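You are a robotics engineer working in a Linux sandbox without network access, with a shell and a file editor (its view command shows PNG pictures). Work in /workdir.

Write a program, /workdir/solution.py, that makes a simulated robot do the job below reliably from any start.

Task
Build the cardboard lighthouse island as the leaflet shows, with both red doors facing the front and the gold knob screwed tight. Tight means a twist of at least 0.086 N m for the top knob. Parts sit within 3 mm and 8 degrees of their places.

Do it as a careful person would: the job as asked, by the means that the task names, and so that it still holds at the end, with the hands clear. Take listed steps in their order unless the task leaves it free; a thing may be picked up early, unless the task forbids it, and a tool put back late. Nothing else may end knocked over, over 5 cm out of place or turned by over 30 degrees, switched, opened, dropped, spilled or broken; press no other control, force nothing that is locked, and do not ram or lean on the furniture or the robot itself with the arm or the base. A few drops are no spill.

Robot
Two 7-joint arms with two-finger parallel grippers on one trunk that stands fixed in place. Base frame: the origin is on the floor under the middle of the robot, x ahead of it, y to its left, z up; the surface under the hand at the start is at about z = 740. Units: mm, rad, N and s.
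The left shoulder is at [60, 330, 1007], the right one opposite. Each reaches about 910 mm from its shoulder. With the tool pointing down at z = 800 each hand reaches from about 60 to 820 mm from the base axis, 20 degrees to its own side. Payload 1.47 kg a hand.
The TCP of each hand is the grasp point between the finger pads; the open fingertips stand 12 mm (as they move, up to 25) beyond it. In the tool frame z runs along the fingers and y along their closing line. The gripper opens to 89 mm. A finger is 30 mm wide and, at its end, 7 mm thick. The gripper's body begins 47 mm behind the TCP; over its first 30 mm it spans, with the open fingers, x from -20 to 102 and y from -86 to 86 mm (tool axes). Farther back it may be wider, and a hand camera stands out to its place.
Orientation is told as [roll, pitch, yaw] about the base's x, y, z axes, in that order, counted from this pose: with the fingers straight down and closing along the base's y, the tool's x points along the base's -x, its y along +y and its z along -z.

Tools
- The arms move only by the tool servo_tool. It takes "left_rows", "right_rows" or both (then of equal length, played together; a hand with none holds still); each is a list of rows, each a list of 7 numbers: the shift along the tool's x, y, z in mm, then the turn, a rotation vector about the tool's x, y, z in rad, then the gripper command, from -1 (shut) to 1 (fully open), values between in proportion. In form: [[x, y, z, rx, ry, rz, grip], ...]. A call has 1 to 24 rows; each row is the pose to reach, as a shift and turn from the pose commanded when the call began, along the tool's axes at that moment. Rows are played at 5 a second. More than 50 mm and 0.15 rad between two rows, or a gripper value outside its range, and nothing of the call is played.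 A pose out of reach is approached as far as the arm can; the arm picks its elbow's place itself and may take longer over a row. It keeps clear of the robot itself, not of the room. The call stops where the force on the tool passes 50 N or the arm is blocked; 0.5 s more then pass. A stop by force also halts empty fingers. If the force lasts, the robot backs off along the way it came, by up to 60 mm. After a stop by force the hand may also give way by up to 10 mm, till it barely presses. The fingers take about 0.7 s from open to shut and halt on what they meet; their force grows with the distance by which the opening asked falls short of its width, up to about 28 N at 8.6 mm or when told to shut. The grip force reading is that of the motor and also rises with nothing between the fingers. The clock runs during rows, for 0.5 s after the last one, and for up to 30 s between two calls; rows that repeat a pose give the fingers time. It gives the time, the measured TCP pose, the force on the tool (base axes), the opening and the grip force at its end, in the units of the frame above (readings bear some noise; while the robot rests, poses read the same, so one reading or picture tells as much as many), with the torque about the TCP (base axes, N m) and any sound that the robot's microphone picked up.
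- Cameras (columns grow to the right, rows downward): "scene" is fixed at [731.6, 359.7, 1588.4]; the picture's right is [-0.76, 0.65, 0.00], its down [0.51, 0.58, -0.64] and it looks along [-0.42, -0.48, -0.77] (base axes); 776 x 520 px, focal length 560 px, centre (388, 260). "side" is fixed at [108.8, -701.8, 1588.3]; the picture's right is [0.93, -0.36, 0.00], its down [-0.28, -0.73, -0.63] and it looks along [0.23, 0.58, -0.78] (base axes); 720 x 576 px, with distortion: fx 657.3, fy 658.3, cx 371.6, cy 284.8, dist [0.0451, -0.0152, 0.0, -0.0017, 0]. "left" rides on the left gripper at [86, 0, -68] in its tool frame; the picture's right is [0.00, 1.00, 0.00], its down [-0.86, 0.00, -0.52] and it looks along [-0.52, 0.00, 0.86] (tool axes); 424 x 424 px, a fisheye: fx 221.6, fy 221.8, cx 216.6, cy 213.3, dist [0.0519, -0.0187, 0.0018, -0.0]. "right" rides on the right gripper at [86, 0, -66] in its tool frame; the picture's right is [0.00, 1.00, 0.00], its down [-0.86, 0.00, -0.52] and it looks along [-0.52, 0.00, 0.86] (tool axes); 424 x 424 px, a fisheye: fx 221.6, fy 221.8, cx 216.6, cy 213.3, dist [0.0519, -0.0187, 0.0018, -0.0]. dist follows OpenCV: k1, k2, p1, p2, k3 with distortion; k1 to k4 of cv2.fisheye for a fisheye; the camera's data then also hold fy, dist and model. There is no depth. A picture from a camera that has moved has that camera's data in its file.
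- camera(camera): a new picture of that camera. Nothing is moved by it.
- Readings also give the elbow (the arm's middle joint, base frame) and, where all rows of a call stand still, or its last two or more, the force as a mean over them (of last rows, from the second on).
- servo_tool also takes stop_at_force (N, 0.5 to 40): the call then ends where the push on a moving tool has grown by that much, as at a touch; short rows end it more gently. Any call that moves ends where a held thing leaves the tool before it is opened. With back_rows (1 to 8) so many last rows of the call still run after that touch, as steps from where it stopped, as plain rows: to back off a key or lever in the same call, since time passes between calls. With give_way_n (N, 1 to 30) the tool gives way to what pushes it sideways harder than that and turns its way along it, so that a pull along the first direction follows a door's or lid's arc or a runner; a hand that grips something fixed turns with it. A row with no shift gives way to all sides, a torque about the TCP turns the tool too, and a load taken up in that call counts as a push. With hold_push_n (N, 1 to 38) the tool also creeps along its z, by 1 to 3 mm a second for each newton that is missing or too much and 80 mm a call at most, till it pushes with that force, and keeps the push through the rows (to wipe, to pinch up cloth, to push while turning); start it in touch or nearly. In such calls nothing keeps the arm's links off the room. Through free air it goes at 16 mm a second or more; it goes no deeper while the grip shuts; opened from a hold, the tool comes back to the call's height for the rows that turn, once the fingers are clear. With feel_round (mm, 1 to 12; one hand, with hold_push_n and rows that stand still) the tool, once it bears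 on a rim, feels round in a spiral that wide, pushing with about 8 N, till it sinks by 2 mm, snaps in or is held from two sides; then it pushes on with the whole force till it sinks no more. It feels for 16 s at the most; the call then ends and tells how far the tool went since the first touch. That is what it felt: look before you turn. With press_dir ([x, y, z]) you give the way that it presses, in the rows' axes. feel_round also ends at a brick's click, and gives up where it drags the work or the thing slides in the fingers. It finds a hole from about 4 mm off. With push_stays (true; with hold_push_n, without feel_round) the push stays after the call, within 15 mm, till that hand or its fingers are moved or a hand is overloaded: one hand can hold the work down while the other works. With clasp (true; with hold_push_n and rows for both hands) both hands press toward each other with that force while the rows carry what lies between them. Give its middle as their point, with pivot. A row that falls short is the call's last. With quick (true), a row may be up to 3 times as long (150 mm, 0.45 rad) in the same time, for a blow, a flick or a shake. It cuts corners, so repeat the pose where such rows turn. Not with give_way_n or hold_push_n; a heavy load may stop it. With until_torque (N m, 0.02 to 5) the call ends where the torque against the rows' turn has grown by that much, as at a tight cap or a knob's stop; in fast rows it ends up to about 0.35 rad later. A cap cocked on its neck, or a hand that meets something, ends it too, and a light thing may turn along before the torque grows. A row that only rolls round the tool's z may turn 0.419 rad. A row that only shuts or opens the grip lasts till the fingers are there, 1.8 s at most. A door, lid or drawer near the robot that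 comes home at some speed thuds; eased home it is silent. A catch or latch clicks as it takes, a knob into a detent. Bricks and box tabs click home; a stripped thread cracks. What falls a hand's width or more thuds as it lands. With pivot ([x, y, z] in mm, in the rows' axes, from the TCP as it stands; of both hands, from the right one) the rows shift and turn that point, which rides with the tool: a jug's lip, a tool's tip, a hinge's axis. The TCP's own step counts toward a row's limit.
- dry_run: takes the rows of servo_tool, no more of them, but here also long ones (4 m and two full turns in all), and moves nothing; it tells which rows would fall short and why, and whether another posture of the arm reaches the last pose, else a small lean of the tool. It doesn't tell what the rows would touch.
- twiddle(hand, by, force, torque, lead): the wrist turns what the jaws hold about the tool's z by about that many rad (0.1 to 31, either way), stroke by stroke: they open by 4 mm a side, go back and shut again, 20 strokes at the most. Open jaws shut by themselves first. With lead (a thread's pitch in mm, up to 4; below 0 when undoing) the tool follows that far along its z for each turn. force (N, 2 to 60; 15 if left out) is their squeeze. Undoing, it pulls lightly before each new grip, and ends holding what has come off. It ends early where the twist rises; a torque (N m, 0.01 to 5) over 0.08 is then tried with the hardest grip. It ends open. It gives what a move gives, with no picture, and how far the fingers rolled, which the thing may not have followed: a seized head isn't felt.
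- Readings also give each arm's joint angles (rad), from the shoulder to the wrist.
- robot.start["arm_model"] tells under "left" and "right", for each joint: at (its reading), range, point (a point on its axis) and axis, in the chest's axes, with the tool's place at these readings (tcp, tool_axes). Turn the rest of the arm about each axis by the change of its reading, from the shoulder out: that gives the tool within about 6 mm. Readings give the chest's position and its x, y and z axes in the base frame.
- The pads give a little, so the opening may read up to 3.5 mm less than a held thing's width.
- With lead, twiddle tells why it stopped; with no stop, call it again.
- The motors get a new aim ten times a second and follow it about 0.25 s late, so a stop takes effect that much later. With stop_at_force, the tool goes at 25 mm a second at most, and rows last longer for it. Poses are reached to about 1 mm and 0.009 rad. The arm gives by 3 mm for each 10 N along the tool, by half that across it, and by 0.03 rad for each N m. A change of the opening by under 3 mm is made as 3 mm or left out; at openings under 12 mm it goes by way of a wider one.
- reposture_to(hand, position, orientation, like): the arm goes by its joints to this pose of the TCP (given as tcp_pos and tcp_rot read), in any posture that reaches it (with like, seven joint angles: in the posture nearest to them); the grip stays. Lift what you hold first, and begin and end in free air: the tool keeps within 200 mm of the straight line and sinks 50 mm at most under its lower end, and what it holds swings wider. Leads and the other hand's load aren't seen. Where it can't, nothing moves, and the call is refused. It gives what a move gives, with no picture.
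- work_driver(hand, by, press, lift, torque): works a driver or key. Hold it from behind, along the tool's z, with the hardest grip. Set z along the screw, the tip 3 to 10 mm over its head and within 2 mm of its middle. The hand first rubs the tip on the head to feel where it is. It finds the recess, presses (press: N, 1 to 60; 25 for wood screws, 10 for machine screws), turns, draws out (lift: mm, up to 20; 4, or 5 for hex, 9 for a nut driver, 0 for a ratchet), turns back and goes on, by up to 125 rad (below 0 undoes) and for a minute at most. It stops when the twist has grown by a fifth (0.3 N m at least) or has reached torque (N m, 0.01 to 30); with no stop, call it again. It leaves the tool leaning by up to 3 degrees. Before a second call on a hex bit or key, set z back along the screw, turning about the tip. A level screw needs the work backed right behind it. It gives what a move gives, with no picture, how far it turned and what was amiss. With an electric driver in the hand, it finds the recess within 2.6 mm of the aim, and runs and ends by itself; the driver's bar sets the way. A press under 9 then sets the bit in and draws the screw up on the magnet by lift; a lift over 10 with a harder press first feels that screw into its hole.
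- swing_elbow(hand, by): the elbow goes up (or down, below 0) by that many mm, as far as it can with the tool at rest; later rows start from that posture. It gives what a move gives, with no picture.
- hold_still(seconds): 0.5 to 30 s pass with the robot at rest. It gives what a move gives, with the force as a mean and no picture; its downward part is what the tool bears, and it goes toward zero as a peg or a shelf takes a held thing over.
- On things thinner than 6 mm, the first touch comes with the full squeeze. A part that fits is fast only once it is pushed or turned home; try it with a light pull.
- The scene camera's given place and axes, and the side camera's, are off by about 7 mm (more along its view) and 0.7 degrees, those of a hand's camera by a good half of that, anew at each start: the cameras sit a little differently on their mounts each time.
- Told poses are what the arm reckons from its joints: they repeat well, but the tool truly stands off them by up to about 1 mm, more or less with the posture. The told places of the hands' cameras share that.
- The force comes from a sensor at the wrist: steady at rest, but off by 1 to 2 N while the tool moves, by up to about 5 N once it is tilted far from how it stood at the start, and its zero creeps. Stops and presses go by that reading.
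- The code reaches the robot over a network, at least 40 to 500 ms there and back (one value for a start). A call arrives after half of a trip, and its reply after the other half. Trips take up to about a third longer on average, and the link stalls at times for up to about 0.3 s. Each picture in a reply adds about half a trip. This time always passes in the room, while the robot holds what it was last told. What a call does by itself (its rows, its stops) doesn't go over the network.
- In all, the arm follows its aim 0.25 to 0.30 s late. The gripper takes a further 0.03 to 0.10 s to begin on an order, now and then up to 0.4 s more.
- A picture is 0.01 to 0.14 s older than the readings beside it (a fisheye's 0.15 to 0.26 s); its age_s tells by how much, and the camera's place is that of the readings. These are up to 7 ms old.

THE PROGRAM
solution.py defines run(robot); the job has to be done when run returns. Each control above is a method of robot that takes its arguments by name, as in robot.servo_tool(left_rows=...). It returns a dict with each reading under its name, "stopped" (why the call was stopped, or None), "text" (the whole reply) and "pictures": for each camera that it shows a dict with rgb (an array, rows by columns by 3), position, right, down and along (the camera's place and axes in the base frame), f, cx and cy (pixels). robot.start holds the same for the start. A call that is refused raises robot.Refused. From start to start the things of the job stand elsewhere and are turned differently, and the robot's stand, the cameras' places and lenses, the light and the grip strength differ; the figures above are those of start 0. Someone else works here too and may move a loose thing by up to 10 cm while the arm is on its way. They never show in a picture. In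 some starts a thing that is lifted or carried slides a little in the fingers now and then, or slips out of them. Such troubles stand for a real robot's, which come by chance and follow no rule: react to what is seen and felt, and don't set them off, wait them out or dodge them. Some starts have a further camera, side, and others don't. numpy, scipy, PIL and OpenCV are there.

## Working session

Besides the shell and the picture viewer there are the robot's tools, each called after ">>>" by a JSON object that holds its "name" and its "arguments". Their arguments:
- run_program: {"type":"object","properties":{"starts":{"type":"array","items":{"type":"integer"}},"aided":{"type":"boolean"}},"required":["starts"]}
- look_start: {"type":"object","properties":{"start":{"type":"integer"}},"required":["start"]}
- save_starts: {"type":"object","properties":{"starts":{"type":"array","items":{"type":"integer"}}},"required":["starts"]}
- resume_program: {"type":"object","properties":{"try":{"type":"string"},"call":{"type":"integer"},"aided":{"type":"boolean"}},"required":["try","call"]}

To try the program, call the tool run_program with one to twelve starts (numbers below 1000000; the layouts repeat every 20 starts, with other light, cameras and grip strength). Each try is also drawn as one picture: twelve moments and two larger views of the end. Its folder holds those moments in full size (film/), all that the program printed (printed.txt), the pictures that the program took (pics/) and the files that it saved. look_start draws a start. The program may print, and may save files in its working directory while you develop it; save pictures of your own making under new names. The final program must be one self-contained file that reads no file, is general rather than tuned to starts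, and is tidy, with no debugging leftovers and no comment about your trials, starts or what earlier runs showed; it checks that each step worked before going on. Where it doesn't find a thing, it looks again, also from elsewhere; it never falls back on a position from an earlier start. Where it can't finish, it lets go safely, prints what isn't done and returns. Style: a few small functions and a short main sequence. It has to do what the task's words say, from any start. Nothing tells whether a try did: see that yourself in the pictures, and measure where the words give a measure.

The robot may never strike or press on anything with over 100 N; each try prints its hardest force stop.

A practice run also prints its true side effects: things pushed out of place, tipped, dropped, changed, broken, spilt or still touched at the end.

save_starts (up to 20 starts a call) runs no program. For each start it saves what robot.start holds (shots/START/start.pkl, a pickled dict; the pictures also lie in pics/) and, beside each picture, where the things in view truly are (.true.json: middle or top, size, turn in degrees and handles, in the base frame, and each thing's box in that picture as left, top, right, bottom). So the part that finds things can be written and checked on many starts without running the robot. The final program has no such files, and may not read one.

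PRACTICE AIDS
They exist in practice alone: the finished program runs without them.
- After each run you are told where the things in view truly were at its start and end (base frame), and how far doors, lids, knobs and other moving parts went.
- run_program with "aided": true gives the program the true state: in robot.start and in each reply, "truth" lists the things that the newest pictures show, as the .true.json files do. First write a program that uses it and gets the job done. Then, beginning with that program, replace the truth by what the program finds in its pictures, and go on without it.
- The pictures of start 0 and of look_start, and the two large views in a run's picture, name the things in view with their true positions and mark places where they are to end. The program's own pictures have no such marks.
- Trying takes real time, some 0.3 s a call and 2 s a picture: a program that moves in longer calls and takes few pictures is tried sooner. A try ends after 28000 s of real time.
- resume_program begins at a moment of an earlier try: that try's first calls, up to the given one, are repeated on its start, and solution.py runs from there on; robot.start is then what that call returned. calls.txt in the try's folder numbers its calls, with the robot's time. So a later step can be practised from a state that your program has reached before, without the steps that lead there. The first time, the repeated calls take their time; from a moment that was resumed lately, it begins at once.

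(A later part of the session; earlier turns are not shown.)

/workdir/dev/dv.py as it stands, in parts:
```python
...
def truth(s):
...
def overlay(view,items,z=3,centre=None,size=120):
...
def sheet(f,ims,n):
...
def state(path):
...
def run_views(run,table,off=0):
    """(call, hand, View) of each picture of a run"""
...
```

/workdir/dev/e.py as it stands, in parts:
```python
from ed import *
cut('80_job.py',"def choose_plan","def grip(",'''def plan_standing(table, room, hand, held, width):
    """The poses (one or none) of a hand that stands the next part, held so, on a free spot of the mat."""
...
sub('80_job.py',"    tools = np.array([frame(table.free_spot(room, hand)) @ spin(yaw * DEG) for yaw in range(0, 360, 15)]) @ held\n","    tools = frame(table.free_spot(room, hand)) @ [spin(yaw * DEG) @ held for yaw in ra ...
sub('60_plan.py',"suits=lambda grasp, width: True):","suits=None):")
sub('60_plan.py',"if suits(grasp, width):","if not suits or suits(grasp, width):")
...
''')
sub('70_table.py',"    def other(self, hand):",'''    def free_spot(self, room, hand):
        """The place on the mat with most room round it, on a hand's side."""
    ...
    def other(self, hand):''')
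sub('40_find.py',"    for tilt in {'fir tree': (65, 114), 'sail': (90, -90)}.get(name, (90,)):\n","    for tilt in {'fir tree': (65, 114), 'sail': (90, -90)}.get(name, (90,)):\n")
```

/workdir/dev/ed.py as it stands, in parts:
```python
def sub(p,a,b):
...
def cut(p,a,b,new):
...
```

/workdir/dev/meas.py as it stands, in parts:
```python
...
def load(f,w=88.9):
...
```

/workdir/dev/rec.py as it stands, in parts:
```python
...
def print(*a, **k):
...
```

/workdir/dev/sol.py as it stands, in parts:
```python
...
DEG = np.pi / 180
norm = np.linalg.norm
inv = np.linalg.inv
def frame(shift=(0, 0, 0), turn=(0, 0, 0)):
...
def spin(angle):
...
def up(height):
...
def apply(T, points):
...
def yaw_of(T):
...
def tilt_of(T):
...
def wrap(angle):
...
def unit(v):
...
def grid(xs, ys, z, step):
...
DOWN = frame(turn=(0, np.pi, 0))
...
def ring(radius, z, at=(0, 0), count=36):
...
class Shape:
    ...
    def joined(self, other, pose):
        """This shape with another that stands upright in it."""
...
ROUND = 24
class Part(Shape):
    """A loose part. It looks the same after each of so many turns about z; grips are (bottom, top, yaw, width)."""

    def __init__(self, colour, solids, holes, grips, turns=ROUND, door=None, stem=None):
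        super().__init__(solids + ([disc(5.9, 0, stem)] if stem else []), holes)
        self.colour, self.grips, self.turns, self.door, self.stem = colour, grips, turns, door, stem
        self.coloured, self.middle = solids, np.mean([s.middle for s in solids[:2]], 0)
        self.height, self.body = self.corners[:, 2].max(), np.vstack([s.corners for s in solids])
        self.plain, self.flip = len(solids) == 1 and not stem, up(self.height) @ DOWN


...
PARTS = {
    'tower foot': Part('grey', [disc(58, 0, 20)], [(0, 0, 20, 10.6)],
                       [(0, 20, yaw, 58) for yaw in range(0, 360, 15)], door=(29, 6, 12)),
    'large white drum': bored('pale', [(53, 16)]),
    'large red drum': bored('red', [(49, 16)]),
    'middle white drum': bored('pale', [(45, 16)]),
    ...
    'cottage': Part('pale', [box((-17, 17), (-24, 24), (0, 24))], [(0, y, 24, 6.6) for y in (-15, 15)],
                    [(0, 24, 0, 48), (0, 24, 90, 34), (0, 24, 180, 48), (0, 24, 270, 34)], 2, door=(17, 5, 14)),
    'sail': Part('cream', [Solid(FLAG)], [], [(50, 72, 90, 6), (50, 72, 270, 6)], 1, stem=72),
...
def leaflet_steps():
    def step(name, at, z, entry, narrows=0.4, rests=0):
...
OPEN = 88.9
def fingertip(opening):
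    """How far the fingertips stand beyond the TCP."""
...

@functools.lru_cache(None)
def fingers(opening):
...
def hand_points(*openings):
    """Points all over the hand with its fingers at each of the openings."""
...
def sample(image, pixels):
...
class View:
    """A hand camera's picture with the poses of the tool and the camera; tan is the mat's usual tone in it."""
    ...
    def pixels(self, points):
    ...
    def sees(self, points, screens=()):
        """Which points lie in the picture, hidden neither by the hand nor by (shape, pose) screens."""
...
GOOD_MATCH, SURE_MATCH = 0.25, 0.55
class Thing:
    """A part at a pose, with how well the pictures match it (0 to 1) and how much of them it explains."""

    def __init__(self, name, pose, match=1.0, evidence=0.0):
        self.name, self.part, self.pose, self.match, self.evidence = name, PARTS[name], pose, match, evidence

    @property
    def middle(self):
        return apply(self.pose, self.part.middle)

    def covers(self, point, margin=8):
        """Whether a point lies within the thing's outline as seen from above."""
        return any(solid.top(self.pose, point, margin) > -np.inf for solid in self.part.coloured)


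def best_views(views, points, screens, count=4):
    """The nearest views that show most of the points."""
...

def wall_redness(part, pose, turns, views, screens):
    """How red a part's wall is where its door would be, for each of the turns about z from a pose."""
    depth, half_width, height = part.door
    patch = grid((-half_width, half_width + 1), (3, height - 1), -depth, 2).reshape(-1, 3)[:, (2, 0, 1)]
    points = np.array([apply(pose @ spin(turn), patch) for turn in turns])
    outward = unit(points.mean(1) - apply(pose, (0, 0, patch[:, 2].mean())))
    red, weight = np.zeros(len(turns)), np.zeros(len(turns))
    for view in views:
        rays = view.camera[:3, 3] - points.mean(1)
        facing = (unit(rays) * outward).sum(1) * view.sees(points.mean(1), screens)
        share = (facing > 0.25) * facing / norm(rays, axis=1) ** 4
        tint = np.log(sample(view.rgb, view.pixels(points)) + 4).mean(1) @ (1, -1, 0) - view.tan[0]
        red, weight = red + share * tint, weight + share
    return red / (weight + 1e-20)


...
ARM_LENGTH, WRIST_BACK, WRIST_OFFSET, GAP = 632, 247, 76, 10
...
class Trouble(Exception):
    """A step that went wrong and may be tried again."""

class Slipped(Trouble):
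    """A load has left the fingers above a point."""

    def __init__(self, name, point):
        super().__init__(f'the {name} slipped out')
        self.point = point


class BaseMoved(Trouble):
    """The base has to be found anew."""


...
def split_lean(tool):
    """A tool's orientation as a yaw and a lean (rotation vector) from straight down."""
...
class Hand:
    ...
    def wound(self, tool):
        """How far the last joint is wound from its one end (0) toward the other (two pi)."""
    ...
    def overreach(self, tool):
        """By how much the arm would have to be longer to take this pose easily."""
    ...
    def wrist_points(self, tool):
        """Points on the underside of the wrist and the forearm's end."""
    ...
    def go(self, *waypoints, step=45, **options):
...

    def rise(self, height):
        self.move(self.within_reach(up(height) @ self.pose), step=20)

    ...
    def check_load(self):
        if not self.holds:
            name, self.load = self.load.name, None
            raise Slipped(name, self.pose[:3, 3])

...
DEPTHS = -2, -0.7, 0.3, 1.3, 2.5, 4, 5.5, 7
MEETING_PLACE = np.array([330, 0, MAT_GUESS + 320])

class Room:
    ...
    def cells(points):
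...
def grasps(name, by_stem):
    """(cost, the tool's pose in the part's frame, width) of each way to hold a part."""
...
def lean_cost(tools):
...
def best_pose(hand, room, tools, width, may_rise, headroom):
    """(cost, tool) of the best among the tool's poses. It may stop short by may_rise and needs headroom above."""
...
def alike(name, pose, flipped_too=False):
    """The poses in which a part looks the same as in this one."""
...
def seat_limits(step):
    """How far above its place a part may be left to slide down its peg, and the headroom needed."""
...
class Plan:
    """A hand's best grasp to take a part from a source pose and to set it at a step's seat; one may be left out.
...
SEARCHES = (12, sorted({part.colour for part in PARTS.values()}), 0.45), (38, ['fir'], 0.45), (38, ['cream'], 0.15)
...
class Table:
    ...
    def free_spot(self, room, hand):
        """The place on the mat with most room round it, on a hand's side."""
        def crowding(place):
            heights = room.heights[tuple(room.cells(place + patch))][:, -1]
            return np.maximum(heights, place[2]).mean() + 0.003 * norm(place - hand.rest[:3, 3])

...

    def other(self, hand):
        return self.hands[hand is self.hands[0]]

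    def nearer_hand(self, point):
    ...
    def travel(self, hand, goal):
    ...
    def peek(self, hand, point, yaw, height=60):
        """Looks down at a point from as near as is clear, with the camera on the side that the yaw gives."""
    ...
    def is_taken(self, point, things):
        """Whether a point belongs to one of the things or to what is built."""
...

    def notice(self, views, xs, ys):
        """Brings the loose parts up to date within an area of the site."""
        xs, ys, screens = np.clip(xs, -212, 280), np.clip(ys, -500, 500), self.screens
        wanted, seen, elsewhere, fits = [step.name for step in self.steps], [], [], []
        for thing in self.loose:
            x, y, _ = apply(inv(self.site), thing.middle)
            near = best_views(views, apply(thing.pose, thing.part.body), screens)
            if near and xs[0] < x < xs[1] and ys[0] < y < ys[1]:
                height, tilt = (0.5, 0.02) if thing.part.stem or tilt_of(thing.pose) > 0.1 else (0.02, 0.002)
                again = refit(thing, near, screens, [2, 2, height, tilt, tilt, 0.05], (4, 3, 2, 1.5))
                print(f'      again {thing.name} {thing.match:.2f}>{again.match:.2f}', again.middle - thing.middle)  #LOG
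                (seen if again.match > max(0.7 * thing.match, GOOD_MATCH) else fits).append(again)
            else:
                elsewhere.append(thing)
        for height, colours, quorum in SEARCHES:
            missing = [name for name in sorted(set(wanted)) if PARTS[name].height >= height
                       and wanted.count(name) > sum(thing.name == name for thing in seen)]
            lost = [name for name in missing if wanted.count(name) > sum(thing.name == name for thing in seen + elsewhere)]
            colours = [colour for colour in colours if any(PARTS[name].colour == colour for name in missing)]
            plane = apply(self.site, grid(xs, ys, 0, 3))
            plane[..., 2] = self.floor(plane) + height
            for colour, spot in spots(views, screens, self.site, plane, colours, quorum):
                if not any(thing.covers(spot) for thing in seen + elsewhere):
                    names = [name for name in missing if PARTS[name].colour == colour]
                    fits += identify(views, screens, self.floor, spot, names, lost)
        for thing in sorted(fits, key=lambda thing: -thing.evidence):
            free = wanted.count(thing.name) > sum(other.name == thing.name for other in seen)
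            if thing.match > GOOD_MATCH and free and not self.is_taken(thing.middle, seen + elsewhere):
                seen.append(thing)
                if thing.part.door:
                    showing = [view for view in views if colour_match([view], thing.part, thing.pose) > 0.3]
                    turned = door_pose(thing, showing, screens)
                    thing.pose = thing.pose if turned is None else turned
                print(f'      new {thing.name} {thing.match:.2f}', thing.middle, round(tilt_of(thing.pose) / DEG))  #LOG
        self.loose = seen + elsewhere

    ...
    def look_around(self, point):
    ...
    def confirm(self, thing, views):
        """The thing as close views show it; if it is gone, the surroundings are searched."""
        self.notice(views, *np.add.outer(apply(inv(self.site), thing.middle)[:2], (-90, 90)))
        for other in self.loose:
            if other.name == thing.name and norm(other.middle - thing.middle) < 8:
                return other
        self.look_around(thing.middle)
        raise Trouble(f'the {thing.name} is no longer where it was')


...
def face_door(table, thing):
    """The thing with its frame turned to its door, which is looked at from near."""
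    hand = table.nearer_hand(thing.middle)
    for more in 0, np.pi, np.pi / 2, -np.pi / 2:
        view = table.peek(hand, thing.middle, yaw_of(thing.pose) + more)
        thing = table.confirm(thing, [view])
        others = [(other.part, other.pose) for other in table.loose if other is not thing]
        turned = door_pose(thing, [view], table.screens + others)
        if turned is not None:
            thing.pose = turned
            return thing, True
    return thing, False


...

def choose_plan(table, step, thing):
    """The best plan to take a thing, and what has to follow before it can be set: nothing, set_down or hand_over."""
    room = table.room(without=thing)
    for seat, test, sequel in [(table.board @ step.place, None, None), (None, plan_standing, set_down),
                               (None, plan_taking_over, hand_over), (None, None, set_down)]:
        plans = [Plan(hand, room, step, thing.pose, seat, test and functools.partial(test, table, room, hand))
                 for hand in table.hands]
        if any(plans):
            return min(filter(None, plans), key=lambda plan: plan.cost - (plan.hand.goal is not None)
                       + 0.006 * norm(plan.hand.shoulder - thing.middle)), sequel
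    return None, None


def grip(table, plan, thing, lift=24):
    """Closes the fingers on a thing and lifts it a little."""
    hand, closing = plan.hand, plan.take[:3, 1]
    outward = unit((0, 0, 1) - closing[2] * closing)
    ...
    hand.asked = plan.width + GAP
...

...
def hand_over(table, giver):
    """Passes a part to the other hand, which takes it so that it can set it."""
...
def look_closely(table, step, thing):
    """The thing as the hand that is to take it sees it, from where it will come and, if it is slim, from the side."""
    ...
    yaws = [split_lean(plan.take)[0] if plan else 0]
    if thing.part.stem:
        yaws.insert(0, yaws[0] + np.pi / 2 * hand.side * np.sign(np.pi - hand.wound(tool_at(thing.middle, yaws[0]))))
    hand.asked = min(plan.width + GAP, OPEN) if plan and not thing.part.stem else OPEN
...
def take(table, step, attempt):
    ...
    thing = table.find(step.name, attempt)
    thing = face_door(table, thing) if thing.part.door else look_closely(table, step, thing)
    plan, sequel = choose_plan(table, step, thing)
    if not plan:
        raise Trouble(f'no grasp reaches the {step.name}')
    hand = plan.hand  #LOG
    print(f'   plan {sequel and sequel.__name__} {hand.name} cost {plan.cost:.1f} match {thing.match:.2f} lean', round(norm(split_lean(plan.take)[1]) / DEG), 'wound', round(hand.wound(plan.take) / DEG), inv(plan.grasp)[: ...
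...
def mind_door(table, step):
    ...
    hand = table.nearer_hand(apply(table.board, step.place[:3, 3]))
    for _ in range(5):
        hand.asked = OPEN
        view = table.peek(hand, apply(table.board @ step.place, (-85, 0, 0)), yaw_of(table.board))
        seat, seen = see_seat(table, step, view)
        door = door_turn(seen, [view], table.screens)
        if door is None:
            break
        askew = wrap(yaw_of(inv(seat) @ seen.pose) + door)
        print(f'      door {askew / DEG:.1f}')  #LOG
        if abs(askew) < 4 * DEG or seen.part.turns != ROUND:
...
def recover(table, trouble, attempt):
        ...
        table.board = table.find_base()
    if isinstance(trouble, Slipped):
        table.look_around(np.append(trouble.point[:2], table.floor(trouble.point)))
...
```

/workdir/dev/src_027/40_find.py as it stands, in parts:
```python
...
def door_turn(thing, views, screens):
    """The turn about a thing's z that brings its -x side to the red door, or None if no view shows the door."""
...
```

View /workdir/v/a.png

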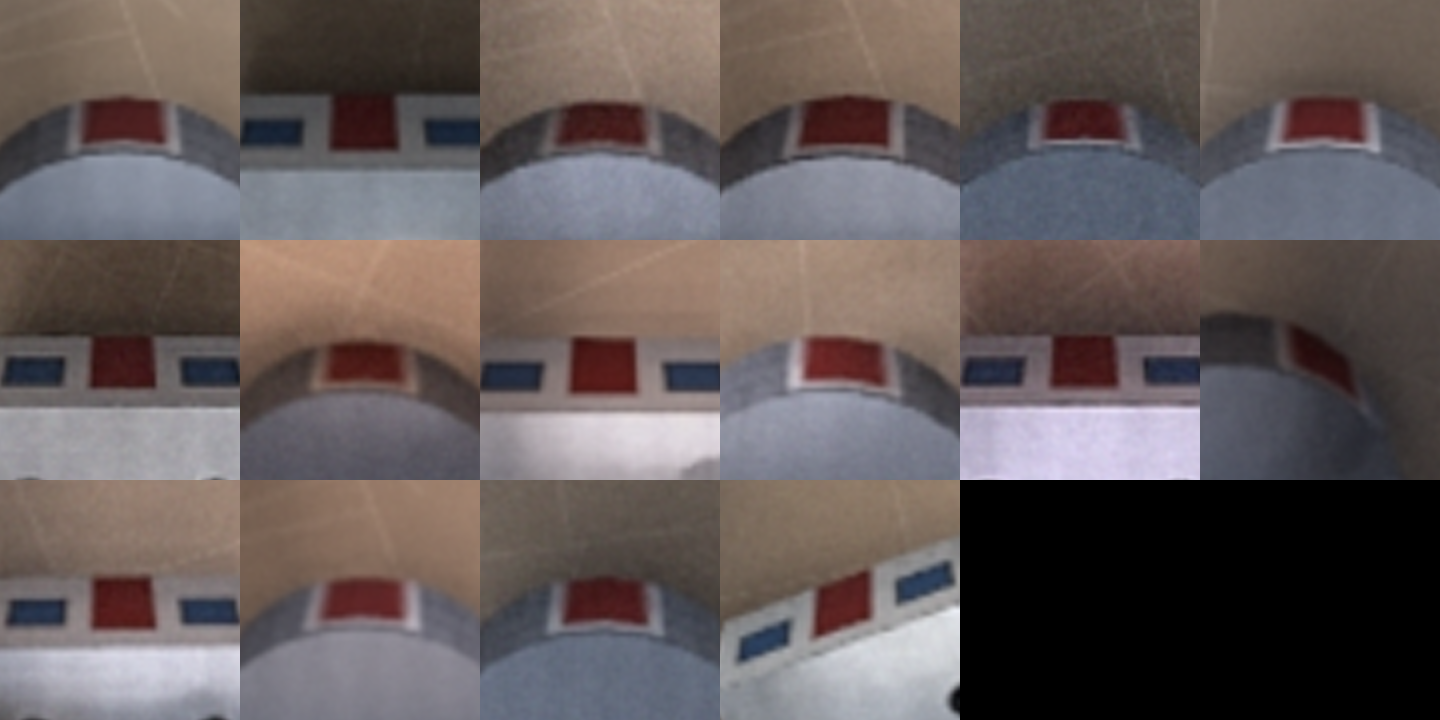

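```bash
cd /workdir/dev; python3 - <<'E'
from ed import *
cut('40_find.py','def wall_redness',None,'''def wall_redness(views, screens, part, poses, heights):
    """For each of a part's poses, how red its wall is at these heights where the door would be."""
    depth, half_width = part.door
    patch = [(-depth, y, z) for y in np.linspace(-half_width, half_width, 7) for z in heights]
    points, outward = np.array([apply(pose, patch) for pose in poses]), -np.array(poses)[:, :3, 0]
    red, weight = np.zeros(len(poses)), np.zeros(len(poses))
    for view in views:
        rays = view.camera[:3, 3] - points.mean(1)
        facing = (unit(rays) * outward).sum(1) * view.sees(points.mean(1), screens)
        share = (facing > 0.25) * facing / norm(rays, axis=1) ** 4
        tint = np.log(sample(view.rgb, view.pixels(points)) + 4).mean(1) @ (1, -1, 0) - view.tan[0]
        red, weight = red + share * tint, weight + share
    return red / (weight + 1e-20)


def door_pose(thing, views, screens):
    """A thing's pose with the door on its -x side and reaching to its underside; None if no view shows the door."""
    part, redness = thing.part, functools.partial(wall_redness, views, screens, thing.part)
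    turns = np.arange(0, 360, 2 if part.turns == ROUND else 180) * DEG
    red = redness([thing.pose @ spin(turn) for turn in turns], part.height / 2 + np.arange(-4, 4, 2))
    if red.max() < 0.12:
        return None
    near = (abs(wrap(turns - turns[red.argmax()])) < 0.5) * (red - 0.6 * red.max()).clip(0)
    pose = thing.pose @ spin(np.angle(near @ np.exp(1j * turns)))
    flipped = pose @ part.flip @ spin(np.pi)
    low, high = redness([pose, flipped], (2.5, 3.5))
    print('      red', round(red.max(), 2), round(low, 2), round(high, 2))  #LOG
    return flipped if high > low + 0.2 else pose
''')
sub('20_kit.py','door=(29, 6, 12)','door=(29, 6)')
sub('20_kit.py','door=(17, 5, 14)','door=(17, 5)')
sub('20_kit.py','''"""A loose part. It looks the same after each of so many turns about z; grips are (bottom, top, yaw, width)."""''',
'''"""A loose part. Its shape is the same after each of so many turns about z and, if it is plain, upside down.

    grips are (bottom, top, yaw, width), a door is (distance from the axis, half its width), a stem its length."""''')

# room helpers
cut('60_plan.py','    def rise(self','@functools.lru_cache','''    def over(self, points):
        """The heights at the points' x and y, for each margin."""
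        return self.heights[tuple(self.cells(points))]

    def crowding(self, place):
        """By how much things stand higher than a place, on average, within a hand's width of it."""
        return (self.over(place + NEIGHBOURHOOD)[:, -1] - place[2]).clip(0).mean()

    def rise(self, hand, tool, points):
        """For each margin, how far the tool has to rise for these points of it to be clear."""
        spare = np.where(points[:, 2] < -45, 8, 2)
        points = np.vstack([apply(tool, points) - spare[:, None] * (0, 0, 1), hand.wrist_points(tool)])
        return (self.over(points) - points[:, 2:]).max(0)


''')
sub('60_plan.py','MEETING_PLACE = ','NEIGHBOURHOOD = grid((-50, 51), (-50, 51), 0, 10).reshape(-1, 3)\nMEETING_PLACE = ')
cut('70_table.py','        def crowding(place)','    def other(','''        places = apply(self.site, grid((-125, 60), (-300, 301), 0, 25).reshape(-1, 3))
        return min(places, key=lambda place: room.crowding(place) + 0.003 * norm(place - hand.rest[:3, 3]))

''')
sub('70_table.py','''        for thing in sorted(fits, key=lambda thing: -thing.evidence):
''','''        for thing in sorted(fits, key=lambda thing: -thing.evidence * (1 + (thing.name in lost))):
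''')
sub('70_table.py','''        for height, colours, quorum in SEARCHES:
            missing = [name for name in sorted(set(wanted)) if PARTS[name].height >= height
                       and wanted.count(name) > sum(thing.name == name for thing in seen)]
            lost = [name for name in missing if wanted.count(name) > sum(thing.name == name for thing in seen + elsewhere)]
''','''        lost = self.lacking(seen + elsewhere)
        for height, colours, quorum in SEARCHES:
            missing = [name for name in self.lacking(seen) if PARTS[name].height >= height]
''')
sub('70_table.py','''            free = wanted.count(thing.name) > sum(other.name == thing.name for other in seen)
            if thing.match > GOOD_MATCH and free and not self.is_taken(thing.middle, seen + elsewhere):
''','''            free = thing.name in self.lacking(seen) and not self.is_taken(thing.middle, seen + elsewhere)
            if thing.match > GOOD_MATCH and free:
''')
sub('70_table.py','wanted, seen, elsewhere, fits = [step.name for step in self.steps], [], [], []','seen, elsewhere, fits = [], [], []')
sub('70_table.py','''    def notice(self''','''    def lacking(self, things):
        """The names of the parts that are still to be set and not among the things."""
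        wanted = collections.Counter(step.name for step in self.steps)
        return list(wanted - collections.Counter(thing.name for thing in things))

    def notice(self''')
sub('70_table.py','''                height, tilt = (0.5, 0.02) if thing.part.stem or tilt_of(thing.pose) > 0.1 else (0.02, 0.002)
''','''                height, tilt = (1.5, 0.06) if thing.tilted else (0.5, 0.02) if thing.part.stem else (0.02, 0.002)
''')
sub('40_find.py','''    def covers(self''','''    @property
    def tilted(self):
        return abs(self.pose[2, 2]) < np.cos(6 * DEG)

    def covers(self''')

cut('80_job.py','def choose_plan','def grip(','''def choose_plan(table, step, thing, oriented=True):
    """The best plan to take a thing, and what has to follow before it can be set: nothing, set_down or hand_over.

    A thing whose door hasn't been seen isn't oriented; it can only be set down where the door shows."""
    room, seat = table.room(without=thing), table.board @ step.place
    for seat, test, sequel in [(seat, None, None), (None, plan_standing, set_down),
                               (None, plan_taking_over, hand_over), (None, None, set_down)]:
        plans = [Plan(hand, room, step, thing.pose, seat, test and functools.partial(test, table, room, hand))
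                 for hand in table.hands if oriented or sequel is set_down]
        if any(plans):
            return min(filter(None, plans), key=lambda plan: plan.cost - (plan.hand.goal is not None)
                       + 0.006 * norm(plan.hand.shoulder - thing.middle)), sequel
    return None, None


def plan_drag(table, thing):
    """The hand, the pose of its shut fingertips on top of a thing, and the shift toward open ground; or None."""
    def hindrance(shift):
        blocked = sum((room.over(points + share * shift)[:, 0] > points[:, 2] + 2).mean() for share in (0.3, 0.6, 1))
        return 300 * blocked + room.crowding(top + shift)

    room, points = table.room(without=thing), apply(thing.pose, thing.part.points)
    top = np.append(thing.middle[:2], max(solid.top(thing.pose, thing.middle, 2) for solid in thing.part.solids))
    leans = np.vstack([ring(angle * DEG, 0, count=count) for angle, count in ((0, 3), (12, 8), (25, 12), (40, 12))])
    tools = [frame(top, lean) @ spin(yaw * DEG) @ DOWN @ up(-fingertip(0)) for lean in leans for yaw in range(0, 360, 20)]
    for shift in sorted(ring(35, 0, count=16), key=hindrance)[:4]:
        for hand in table.nearer_hand(top), table.other(table.nearer_hand(top)):
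            clear = [tool for tool in tools if room.rise(hand, frame(shift) @ tool, hand_points(0))[0] < 2]
            tool = best_pose(hand, room, np.reshape(clear, (-1, 4, 4)), 0, 2, 40)[1]
            if tool is not None:
                return hand, tool, shift
    return None


def drag(table, thing):
    """Draws a thing that can't be grasped a little way, by pressing lightly on its top."""
    plan = plan_drag(table, thing)
    if not plan:
        raise Trouble(f'no hand reaches the {thing.name}')
    hand, tool, shift = plan
    print('   drag', hand.name, tool[:3, 3], shift, split_lean(tool)[1] / DEG)  #LOG
    hand.asked = 0
    table.travel(hand, up(25) @ tool)
    hand.go(up(-5) @ tool, step=2, stop_at_force=1.5)
    hand.go(frame(shift) @ hand.pose, step=3, hold_push_n=2, press_dir=(-hand.pose[2, :3]).tolist())
    hand.rise(40)
    table.loose = [other for other in table.loose if other is not thing]
    raise Moved(f'the {thing.name} had to be drawn into the open', thing.middle + shift)


''')
cut('50_hand.py','class Slipped','class BaseMoved','''class Moved(Trouble):
    """A part has to be looked for round a point."""

    def __init__(self, message, point):
        super().__init__(message)
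        self.point = point


''')
sub('50_hand.py','raise Slipped(name, self.pose[:3, 3])',"raise Moved(f'the {name} slipped out', self.pose[:3, 3])")
sub('80_job.py','isinstance(trouble, Slipped)','isinstance(trouble, Moved)')
sub('70_table.py','''        self.look_around(thing.middle)
        raise Trouble(f'the {thing.name} is no longer where it was')''','''        raise Moved(f'the {thing.name} is no longer where it was', thing.middle)''')
sub('80_job.py','''    if thing.part.stem:
        yaws.insert''','''    if thing.part.stem or thing.tilted:
        yaws.insert''')
sub('80_job.py','''    thing = face_door(table, thing) if thing.part.door else look_closely(table, step, thing)
    plan, sequel = choose_plan(table, step, thing)
    if not plan:
        raise Trouble(f'no grasp reaches the {step.name}')
''','''    thing, oriented = face_door(table, thing) if thing.part.door else (look_closely(table, step, thing), True)
    plan, sequel = choose_plan(table, step, thing, oriented)
    if not plan:
        return drag(table, thing)
''')
sub('80_job.py','"""The thing with its frame turned to its door, which is looked at from near."""','"""The thing as seen from near, its frame turned to its door, and whether that door was seen."""')
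sub('80_job.py','''        door = door_turn(seen, [view], table.screens)
        if door is None:
            break
        askew = wrap(yaw_of(inv(seat) @ seen.pose) + door)
''','''        turned = door_pose(seen, [view], table.screens)
        if turned is None:
            continue
        askew = yaw_of(inv(seat) @ turned)
''')
sub('80_job.py','''    for _ in range(5):
        hand.asked = OPEN
        view = table.peek(hand, apply(table.board @ step.place, (-85, 0, 0)), yaw_of(table.board))
''','''    for distance in 85, 80, 90, 70, 100:
        hand.asked = OPEN
        view = table.peek(hand, apply(table.board @ step.place, (-distance, 0, 0)), yaw_of(table.board))
''')
E
python3 build.py; cat > t18.py <<'E'
from dv import *
import sol
sol.print=lambda *a,**k:None
for f in sorted(glob.glob('/tmp/drops/*.pkl')):
    if not any(s in f for s in sys.argv[1:]): continue
    t,name,p,pics=pickle.load(open(f,'rb'))
    for x in t.loose: x.part=PARTS[x.name]
    t.steps=leaflet_steps()[-len(t.steps):]
    old=list(t.loose); V=[View(*a) for i,a in pics]
    t.notice(V[:3],*np.add.outer(apply(inv(t.site),p)[:2],(-170,170)))
    x=[x for x in t.loose if x.name==name and all(norm(x.middle-o.middle)>5 for o in old)]
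    if not x: print(f,'none'); continue
    th=x[0]; t0=time.time(); plan,seq=choose_plan(t,t.steps[0],th,not th.part.door); t1=time.time(); d=plan_drag(t,th)
    print(f[20:-4],name,round(th.match,2),th.middle,round(tilt_of(th.pose)/DEG),'|',plan and (plan.hand.name,seq and seq.__name__,round(plan.cost,1),split_lean(plan.take)[1]/DEG,plan.width,inv(plan.grasp)[:3,3]),round(t1-t0),'| drag',d and (d[0].name,split_lean(d[1])[1]/DEG,d[2]),round(time.time()-t1),flush=True)
E
(python3 t18.py 63_366 64_71 67_457 68_783 69_363 > /tmp/a.txt & python3 t18.py 71_641 74_176 77_469 71_351 69_579 > /tmp/b.txt; wait); cat /tmp/a.txt /tmp/b.txt | sed 's/array//g; s/np.float64//g'
```

```text
1772 lines
63_366 gold knob 0.77 [450.2    0.32 790.57] 72 | None 17 | drag ('left', ([ 20.35, -35.24,   0.  ]), ([-35.34,   0.  ,   0.  ])) 1
64_71 tower foot 0.68 [525.34  90.78 790.8 ] 0 | ('left', 'set_down', (0.8), ([-14.49,  -3.65,  -0.  ]), 58, ([-6.41,  0.  , 26.98])) 4 | drag ('left', ([-12.47,   0.  ,   0.  ]), ([ 0.  , 35.34,  0.  ])) 0
67_457 fir tree 0.37 [ 523.86 -126.06  797.75] 26 | ('right', None, (1.2), ([-11.29,   1.59,   0.  ]), 32, ([ 2.27,  0.  , 44.21])) 3 | drag ('right', ([-0.,  0.,  0.]), ([ 13.52, -32.65,   0.  ])) 0
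68_783 cottage 0.57 [496.27 -47.85 798.38] 90 | ('left', 'set_down', (1.2), ([ -2.07, -29.78,  -0.  ]), 48, ([-1.39,  0.  , 13.23])) 1 | drag ('right', ([ -0.  , -25.43,  -0.  ]), ([-35.34,   0.  ,   0.  ])) 0
69_363 gold knob 0.72 [ 447.5  -107.28  793.41] 0 | ('left', None, (2.9), ([ 15.6 , -25.63,   0.  ]), 24.5, ([-0.  ,  0.  , 36.64])) 8 | drag ('right', ([ -0.  , -40.69,  -0.  ]), ([-35.34,   0.  ,   0.  ])) 1
69_579 chimney pot 0.67 [457.02 -83.52 788.81] 0 | ('right', None, (11.8), ([ -3.16, -59.93,  -0.  ]), 15, ([-15.93,   0.  ,  30.95])) 9 | drag None 3
71_351 gold knob 0.72 [449.76 107.37 792.82] 67 | ('left', None, (6.3), ([ 16.8, -14.3,   0. ]), 24.5, ([-21.73,   0.  ,  36.48])) 5 | drag ('left', ([  0.  , -40.69,   0.  ]), ([-35.34,   0.  ,   0.  ])) 1
71_641 chimney pot 0.41 [611.15 106.   760.7 ] 32 | None 30 | drag ('left', ([-35.24, -20.35,  -0.  ]), ([-24.99,  24.99,   0.  ])) 0
74_176 middle red drum 0.74 [490.26  95.32 769.47] 92 | ('left', None, (3.1), ([-42.56,  -5.84,  -0.  ]), 41, ([ 5.66,  0.  , 25.7 ])) 1 | drag ('left', ([0., 0., 0.]), ([32.65, 13.52,  0.  ])) 0
77_469 sail 0.49 [ 459.76 -170.36  761.6 ] 69 | None 17 | drag ('right', ([-0.,  0.,  0.]), ([-13.52, -32.65,   0.  ])) 0
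```

```bash
cd /workdir/dev; cat > t19.py <<'E'
from dv import *
import sol
sol.print=lambda *a,**k:None
for run in sys.argv[1:]:
    t,=state(f'{run}/state_20.pkl'); out=[]; t0=time.time()
    for h in t.hands: h.goal=None
    while t.steps:
        s=t.steps[0]; c=[x for x in t.loose if x.name==s.name]
        if not c: out.append(f'{s.name}:MISSING')
        else:
            th=max(c,key=lambda x:x.match); p,seq=choose_plan(t,s,th)
            out.append(f'{s.name}:NONE' if not p else f'{p.cost:.1f}'+(f'({s.name[:9]} {seq.__name__})' if seq else '')+(f'<{norm(split_lean(p.take)[1])/DEG:.0f}' if norm(split_lean(p.take)[1])>.6 else ''))
            t.loose.remove(th)
        t.model=t.model.joined(PARTS[s.name],s.place); t.steps.pop(0)
    print(run[4:],t.site[:2,3].round(),' '.join(out),f'[{time.time()-t0:.0f}s]',flush=True)
E
ls ../runs/*/state_20.pkl | cut -d/ -f3 | tr '\n' ' '
(timeout 560 python3 t19.py 027_start61 027_start62 027_start63 027_start64 027_start66 027_start67 027_start68 027_start69 024_start32 > /tmp/a.txt 2>&1 & timeout 560 python3 t19.py 027_start71 027_start74 027_start77 025_start45 025_start50 025_start53 025_start55 025_start56 > /tmp/b.txt 2>&1; wait); echo; cat /tmp/a.txt /tmp/b.txt
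```

```text
013_start0 014_start0 019_start0 019_start10 019_start11 019_start12 019_start3 019_start5 020_start3 024_start21 024_start24 024_start25 024_start30 024_start31 024_start32 025_start41 025_start44 025_start45 025_start50 025_start51 025_start53 025_start55 025_start56 027_start61 027_start62 027_start63 027_start64 027_start66 027_start67 027_start68 027_start69 027_start71 027_start74 027_start77 
start61 [ 614. -104.] 2.7 2.6 1.8 1.5 1.6 1.2 1.0 1.0 0.1 1.7 0.7 0.7 0.7 0.2 -0.1 1.4 1.0 1.0 1.5 5.2 [40s]
start62 [515.  -5.] 2.6 2.2 1.8 1.5 1.1 0.8 0.5 0.6 0.3 1.3 0.3 0.6 0.2 1.4 -0.1 1.4 0.6 1.0 1.6 1.4 [44s]
start63 [465. -55.] 2.6 2.2 2.1 1.5 1.2 0.8 0.4 0.4 0.1 1.3 0.3 0.6 0.2 0.2 -0.1 1.4 1.0(fir tree hand_over) 0.9 1.5 1.4 [52s]
start64 [515.  -5.] 2.7 2.2 1.8 1.8 1.1 0.8 1.0 0.6 0.1 1.3 0.3 0.9 0.2 0.2 -0.1 1.4 0.6 1.0 1.1 2.0 [46s]
start66 [615. -55.] 2.7 2.6 2.2 1.8 1.5 1.2 0.8 1.0 0.2 2.0 0.4 1.0 0.2 0.2 -0.1 1.4 0.7 0.9 1.5 1.8 [40s]
start67 [514. -54.] 2.6 2.2 1.8 1.5 1.2 0.8 0.4 0.4 0.1 1.3 0.3 0.7 0.2 1.4 -0.1 1.7 1.1 0.9 2.7 1.4 [47s]
start68 [465.  -5.] 2.6 2.2 1.8 1.5 1.1 0.8 1.3 1.0 0.1 1.3 0.3 1.0 0.5 0.2 -0.1 2.0 1.4 1.0 1.5 1.4 [52s]
start69 [ 464. -155.] 2.6 2.2 2.4 1.5 1.2 0.8 0.5 0.6 0.1 1.3 0.3 1.0 0.3 0.6 -0.1 1.5 0.6 1.0 1.1 1.4 [50s]
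start32 [ 515. -155.] 2.6 2.2 1.8 2.7 1.1 0.8 1.2 0.6 0.1 1.3 0.3 1.0 0.2 0.2 -0.1 1.5 0.6 0.7(fir tree hand_over) 1.8 1.5 [54s]
start71 [465.  46.] 2.6 2.2 2.1 1.5 1.2 0.8 0.5 0.9 0.4 1.3 0.3 0.7 0.3 0.3 -0.1 2.4 0.1(fir tree hand_over) 1.9(fir tree hand_over) 3.5 1.5 [54s]
start74 [565. -56.] 2.6 2.2 1.8 1.8 1.2 0.8 1.6 0.3 0.1 1.3 0.3 0.7 0.2 1.4 -0.1 1.5 0.9 1.0 1.6 1.5 [46s]
start77 [515.  -5.] 2.7 2.2 1.8 1.5 1.2 0.8 0.5 0.6 0.1 2.0 0.3 0.7 0.5 0.2 -0.1 1.3 0.6 1.0 1.2 chimney pot:NONE [70s]
start45 [ 415. -105.] 2.6 2.2 3.1 1.5 1.1 0.8 0.4 1.0 1.9 1.3 0.3 0.7 0.2 0.3 -0.1 1.4 0.6 0.1(fir tree hand_over) 1.1 1.9 [53s]
start50 [ 415. -105.] 2.6 2.2 3.3 1.8 1.1 0.8 1.2 1.3 0.3 1.3 0.3 0.7 0.2 0.2 -0.1 1.4 0.7 4.0<35 1.1 1.9 [53s]
start53 [ 465. -105.] 2.7 2.2 2.5 1.5 1.1 0.8 0.5 0.6 0.2 1.6 0.3 0.7 0.2 0.2 -0.1 1.6 0.6 7.4(fir tree hand_over)<51 1.1 1.5 [55s]
start55 [564.  -5.] 2.6 2.2 2.2 1.8 1.2 0.8 1.3 0.6 0.2 1.3 0.3 1.3 0.2 0.2 -0.1 2.0 0.6 fir tree:NONE 1.5 3.0 [57s]
start56 [565. -55.] 2.6 2.2 1.8 1.8 1.2 0.8 0.5 0.6 0.4 1.3 0.3 1.0 0.2 0.5 -0.1 3.1 0.9 0.9 1.5 1.5 [45s]
```

```bash
cd /workdir/dev; cat > t20.py <<'E'
from dv import *
ims=[]
for run,name,L in (('027_start77','chimney pot',17),('025_start55','fir tree',15),('025_start53','fir tree',13),('025_start50','fir tree',10)):
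    t,=state(f'{run}/state_20.pkl'); V=run_views(run,t)[:16]
    print(run,[ (x['centre'],{k:v for k,v in x.items() if k not in('name','centre','box','size')}) for x in truth(L) if x['name']==name])
    for th in [x for x in t.loose if x.name==name]:
        print(run,apply(inv(t.site),th.middle),th.middle,round(th.match,2),round(tilt_of(th.pose)/DEG),th.pose[:3,2])
        vs=best_views([v for i,h,v in V],apply(th.pose,th.part.body),t.screens)
        for v in (vs+vs)[:2]: ims.append(overlay(v,[(th.part,th.pose)],z=3,centre=th.middle,size=110))
sheet('/workdir/v/a.png',ims,4)
E
python3 t20.py
```

```text
027_start77 [([631.0, 90.0, 757.0], {'yaw': 89.0, 'tilt': 0, 'foot_top_z': [749.0, 765.0]}), ([369.0, -160.0, 757.0], {'yaw': 75.0, 'tilt': 0, 'foot_top_z': [749.0, 765.0]})]
027_start77 [-145.62 -155.1     8.  ] [ 369.02 -159.87  757.11] 0.59 0 [0. 0. 1.]
027_start77 [115.64  94.8    8.78] [630.36  89.93 757.89] 0.58 1 [0.01 0.02 1.  ]
025_start55 [([657.0, -153.0, 766.0], {'yaw': 62.0, 'tilt': 71, 'foot_top_z': [740.0, 793.0]}), ([498.0, -265.0, 777.0], {'yaw': 13.0, 'tilt': 0, 'foot_top_z': [749.0, 805.0]})]
025_start55 [ -66.96 -260.17   31.27] [ 497.45 -264.95  780.3 ] 0.6 0 [ 0.01 -0.    1.  ]
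025_start55 [  91.36 -144.62   18.96] [ 655.75 -149.38  767.98] 0.58 69 [-0.06  0.93  0.35]
025_start53 [([604.0, -221.0, 765.0], {'yaw': -138.0, 'tilt': 114, 'foot_top_z': [735.0, 796.0]}), ([478.0, -421.0, 777.0], {'yaw': 177.0, 'tilt': 0, 'foot_top_z': [749.0, 805.0]})]
025_start53 [  12.69 -316.07   30.93] [ 477.47 -420.91  779.76] 0.59 0 [-0. -0.  1.]
025_start53 [ 136.5  -114.38   15.12] [ 601.2  -219.17  763.95] 0.54 116 [-0.72  0.55 -0.43]
025_start50 [([477.0, -290.0, 767.0], {'yaw': -59.0, 'tilt': 64, 'foot_top_z': [734.0, 799.0]}), ([587.0, -381.0, 777.0], {'yaw': -93.0, 'tilt': 0, 'foot_top_z': [749.0, 805.0]})]
025_start50 [ 172.1  -275.88   30.7 ] [ 587.35 -380.65  779.58] 0.58 1 [-0.01 -0.01  1.  ]
025_start50 [  59.42 -185.     19.46] [ 474.62 -289.83  768.33] 0.54 65 [-0.9   0.03  0.43]
```

View /workdir/v/a.png

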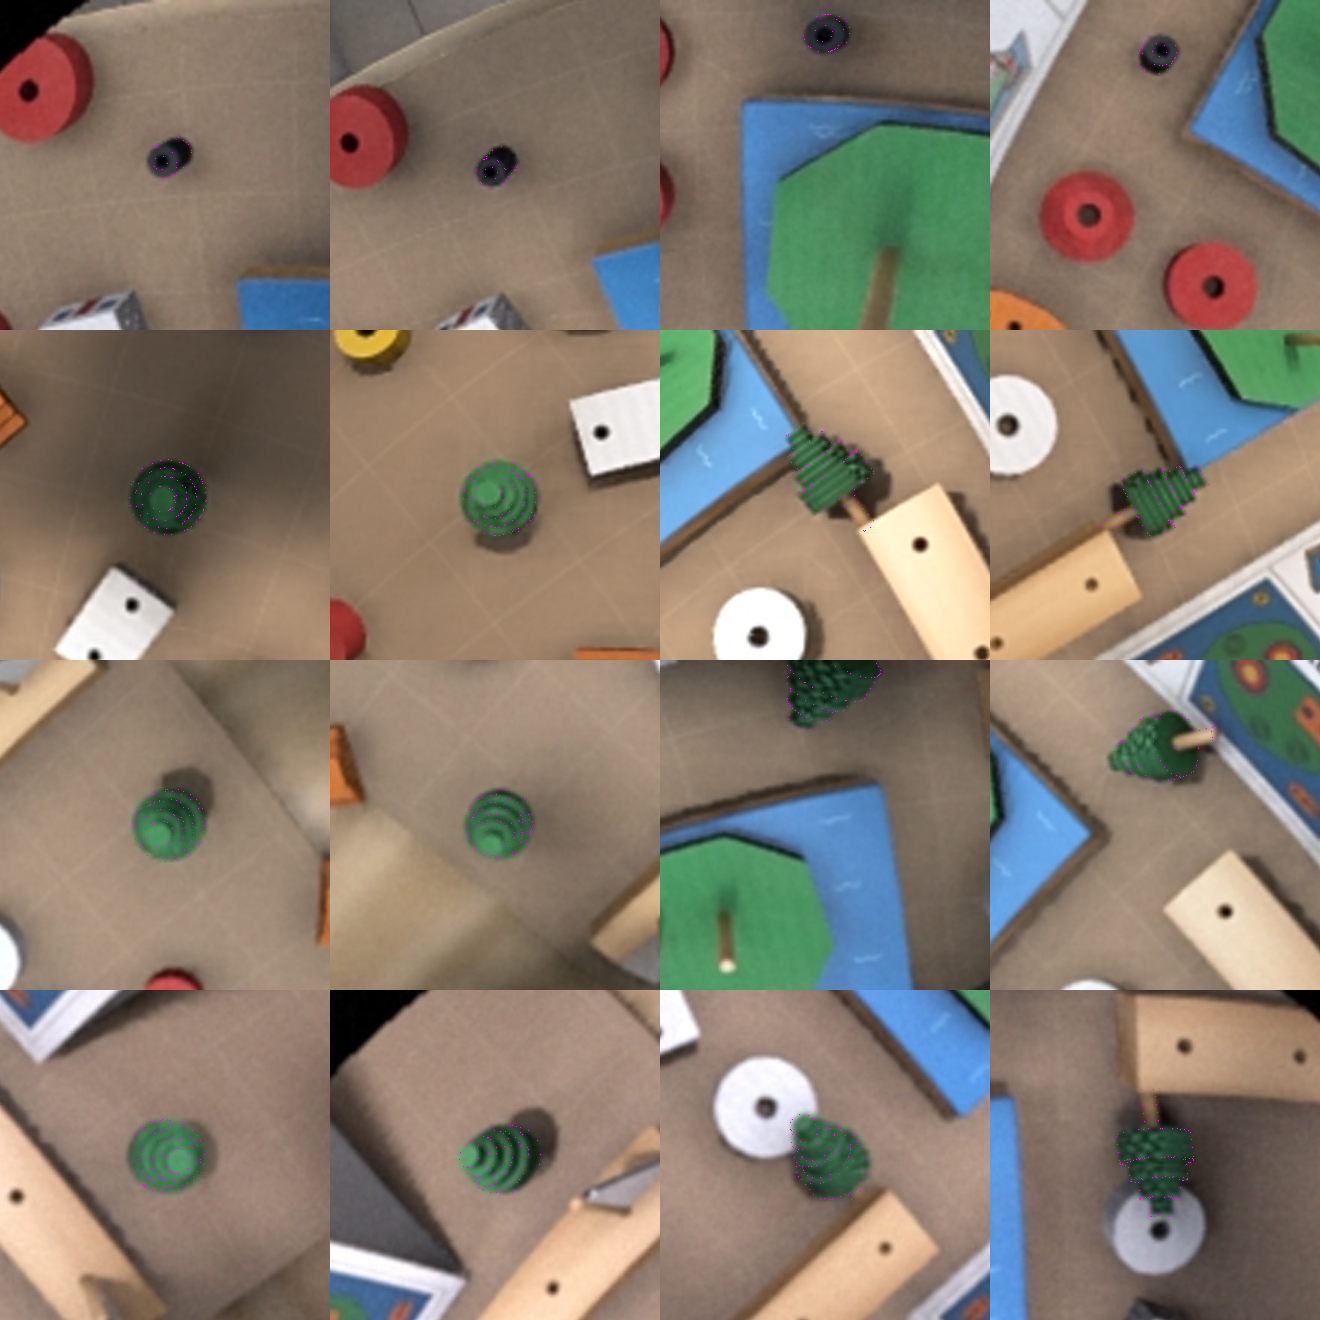

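```bash
cd /workdir/dev; cat >> dv.py <<'E'
def at_step(run,k,keep):
    t,=state(f'{run}/state_20.pkl'); A=leaflet_steps()
    for s in A[:k]: t.model=t.model.joined(PARTS[s.name],s.place)
    t.steps=A[k:]; names=[s.name for s in t.steps]; t.loose=[x for x in t.loose if x.name in names and (x.name!=A[k].name or keep(x))]
    for h in t.hands: h.goal=None
    return t,[x for x in t.loose if x.name==A[k].name][0]
E
cat > t21.py <<'E'
from dv import *
for run,k,keep in (('027_start77',19,lambda x:x.middle[0]>500),('025_start55',17,lambda x:x.tilted),('025_start55',16,lambda x:x.tilted),('025_start53',17,lambda x:x.tilted)):
    t,th=at_step(run,k,keep); room=t.room(without=th); step=t.steps[0]; print('##',run,k)
    for h in t.hands:
        for by in ((False,True) if th.part.stem else (False,)):
            res={}
            for c,g,w in grasps(th.name,by):
                if by and c>2.5: continue
                p=round(np.degrees(np.arctan2(g[2,0],-g[2,2])))
                if abs(p)>95: continue
                pts=hand_points(round(w),round(w+GAP)); r=res.setdefault(p,[(99,0),99])
                for x in alike(th.name,th.pose,True)@g:
                    if lean_cost(x)<50 and h.overreach(up(60)@x)<0:
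                        r[0]=min(r[0],(round(float(room.rise(h,x,pts)[0]),1) +(50 if abs(h.wound(x)-np.pi)>168*DEG else 0),round(h.wound(x)/DEG)))
                if not by and r[1]>20: r[1]=min(r[1],round(float(best_pose(h,room,alike(th.name,t.board@step.place)@g,w,*seat_limits(step))[0]),1))
            print(h.name,by,' '.join(f'{p}:{r[0][0]:.0f}@{r[0][1]}/{r[1]}' for p,r in sorted(res.items()) if r[0][0]<99))
    d=plan_drag(t,th); print('drag',d and (d[0].name,split_lean(d[1])[1]/DEG,d[2]))
E
python3 t21.py
```

```text
## 027_start77 19
left False -60:27@316/4.1 -45:4@317/2.8 -30:2@317/3.7 -15:3@302/3.2 -8:0@137/3.1 0:-8@347/3.0 8:-5@347/3.1 15:-3@347/3.2 30:2@137/3.7 45:4@137/2.8 60:6@136/4.0
right False -60:34@297/4.0 -45:25@296/2.8 -30:16@283/2.0 -15:7@282/3.2 -8:2@313/3.1 8:2@133/3.1 15:7@102/3.2 30:6@103/1.9 45:27@102/2.8 60:31@117/4.0
drag ('left', array([-12.47,   0.  ,   0.  ]), array([ 0.  , 35.34,  0.  ]))
## 025_start55 17
left False -90:12@124/99 -75:4@121/99 -60:-4@123/99 -45:6@111/99 -30:45@95/3.8 -15:97@162/0.5 15:97@342/0.5 30:53@286/1.9 45:22@308/4.6 60:3@304/99 75:4@301/99 90:12@304/99
left True -90:28@124/99 60:15@304/99 75:13@297/99 90:12@304/99
right False -90:-10@282/99 -75:-11@280/99 -60:-12@279/99 -45:-11@279/4.6 -30:9@279/3.7 30:41@120/1.9 45:13@99/4.6 60:-12@99/99 75:-11@100/99 90:-10@102/99
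right True -90:21@282/99 60:14@105/99 75:8@104/99 90:9@103/99
drag ('right', array([-0.,  0.,  0.]), array([-32.65, -13.52,   0.  ]))
## 025_start55 16
left False -90:12@124/99 -75:4@121/99 -60:-4@123/2.9 -45:6@111/1.7 -30:45@95/0.7 -15:97@162/0.2 15:97@342/1.4 30:53@286/0.8 45:22@308/1.6 60:3@304/2.8 75:4@301/99 90:12@304/99
left True -90:28@124/99 60:15@304/99 75:13@297/99 90:12@304/99
right False -90:-10@282/99 -75:-11@280/99 -60:-12@279/2.9 -45:-11@279/1.6 -30:9@279/0.8 30:41@120/0.7 45:13@99/1.6 60:-12@99/2.8 75:-11@100/99 90:-10@102/99
right True -90:21@282/99 60:14@105/99 75:8@104/99 90:9@103/99
drag ('right', array([-0.,  0.,  0.]), array([-32.65, -13.52,   0.  ]))
## 025_start53 17
left False -90:5@193/99 -75:-1@192/99 -60:86@188/99 75:34@14/99 90:8@13/99
left True -90:11@192/99 75:43@14/99 90:18@12/99
right False -90:-1@225/99 -75:-1@224/99 -60:41@230/99 60:85@50/99 75:31@42/99 90:-1@40/99
right True -90:4@220/99 75:27@42/99 90:-4@40/99
drag ('right', array([-0., -0., -0.]), array([-24.99, -24.99,   0.  ]))
```

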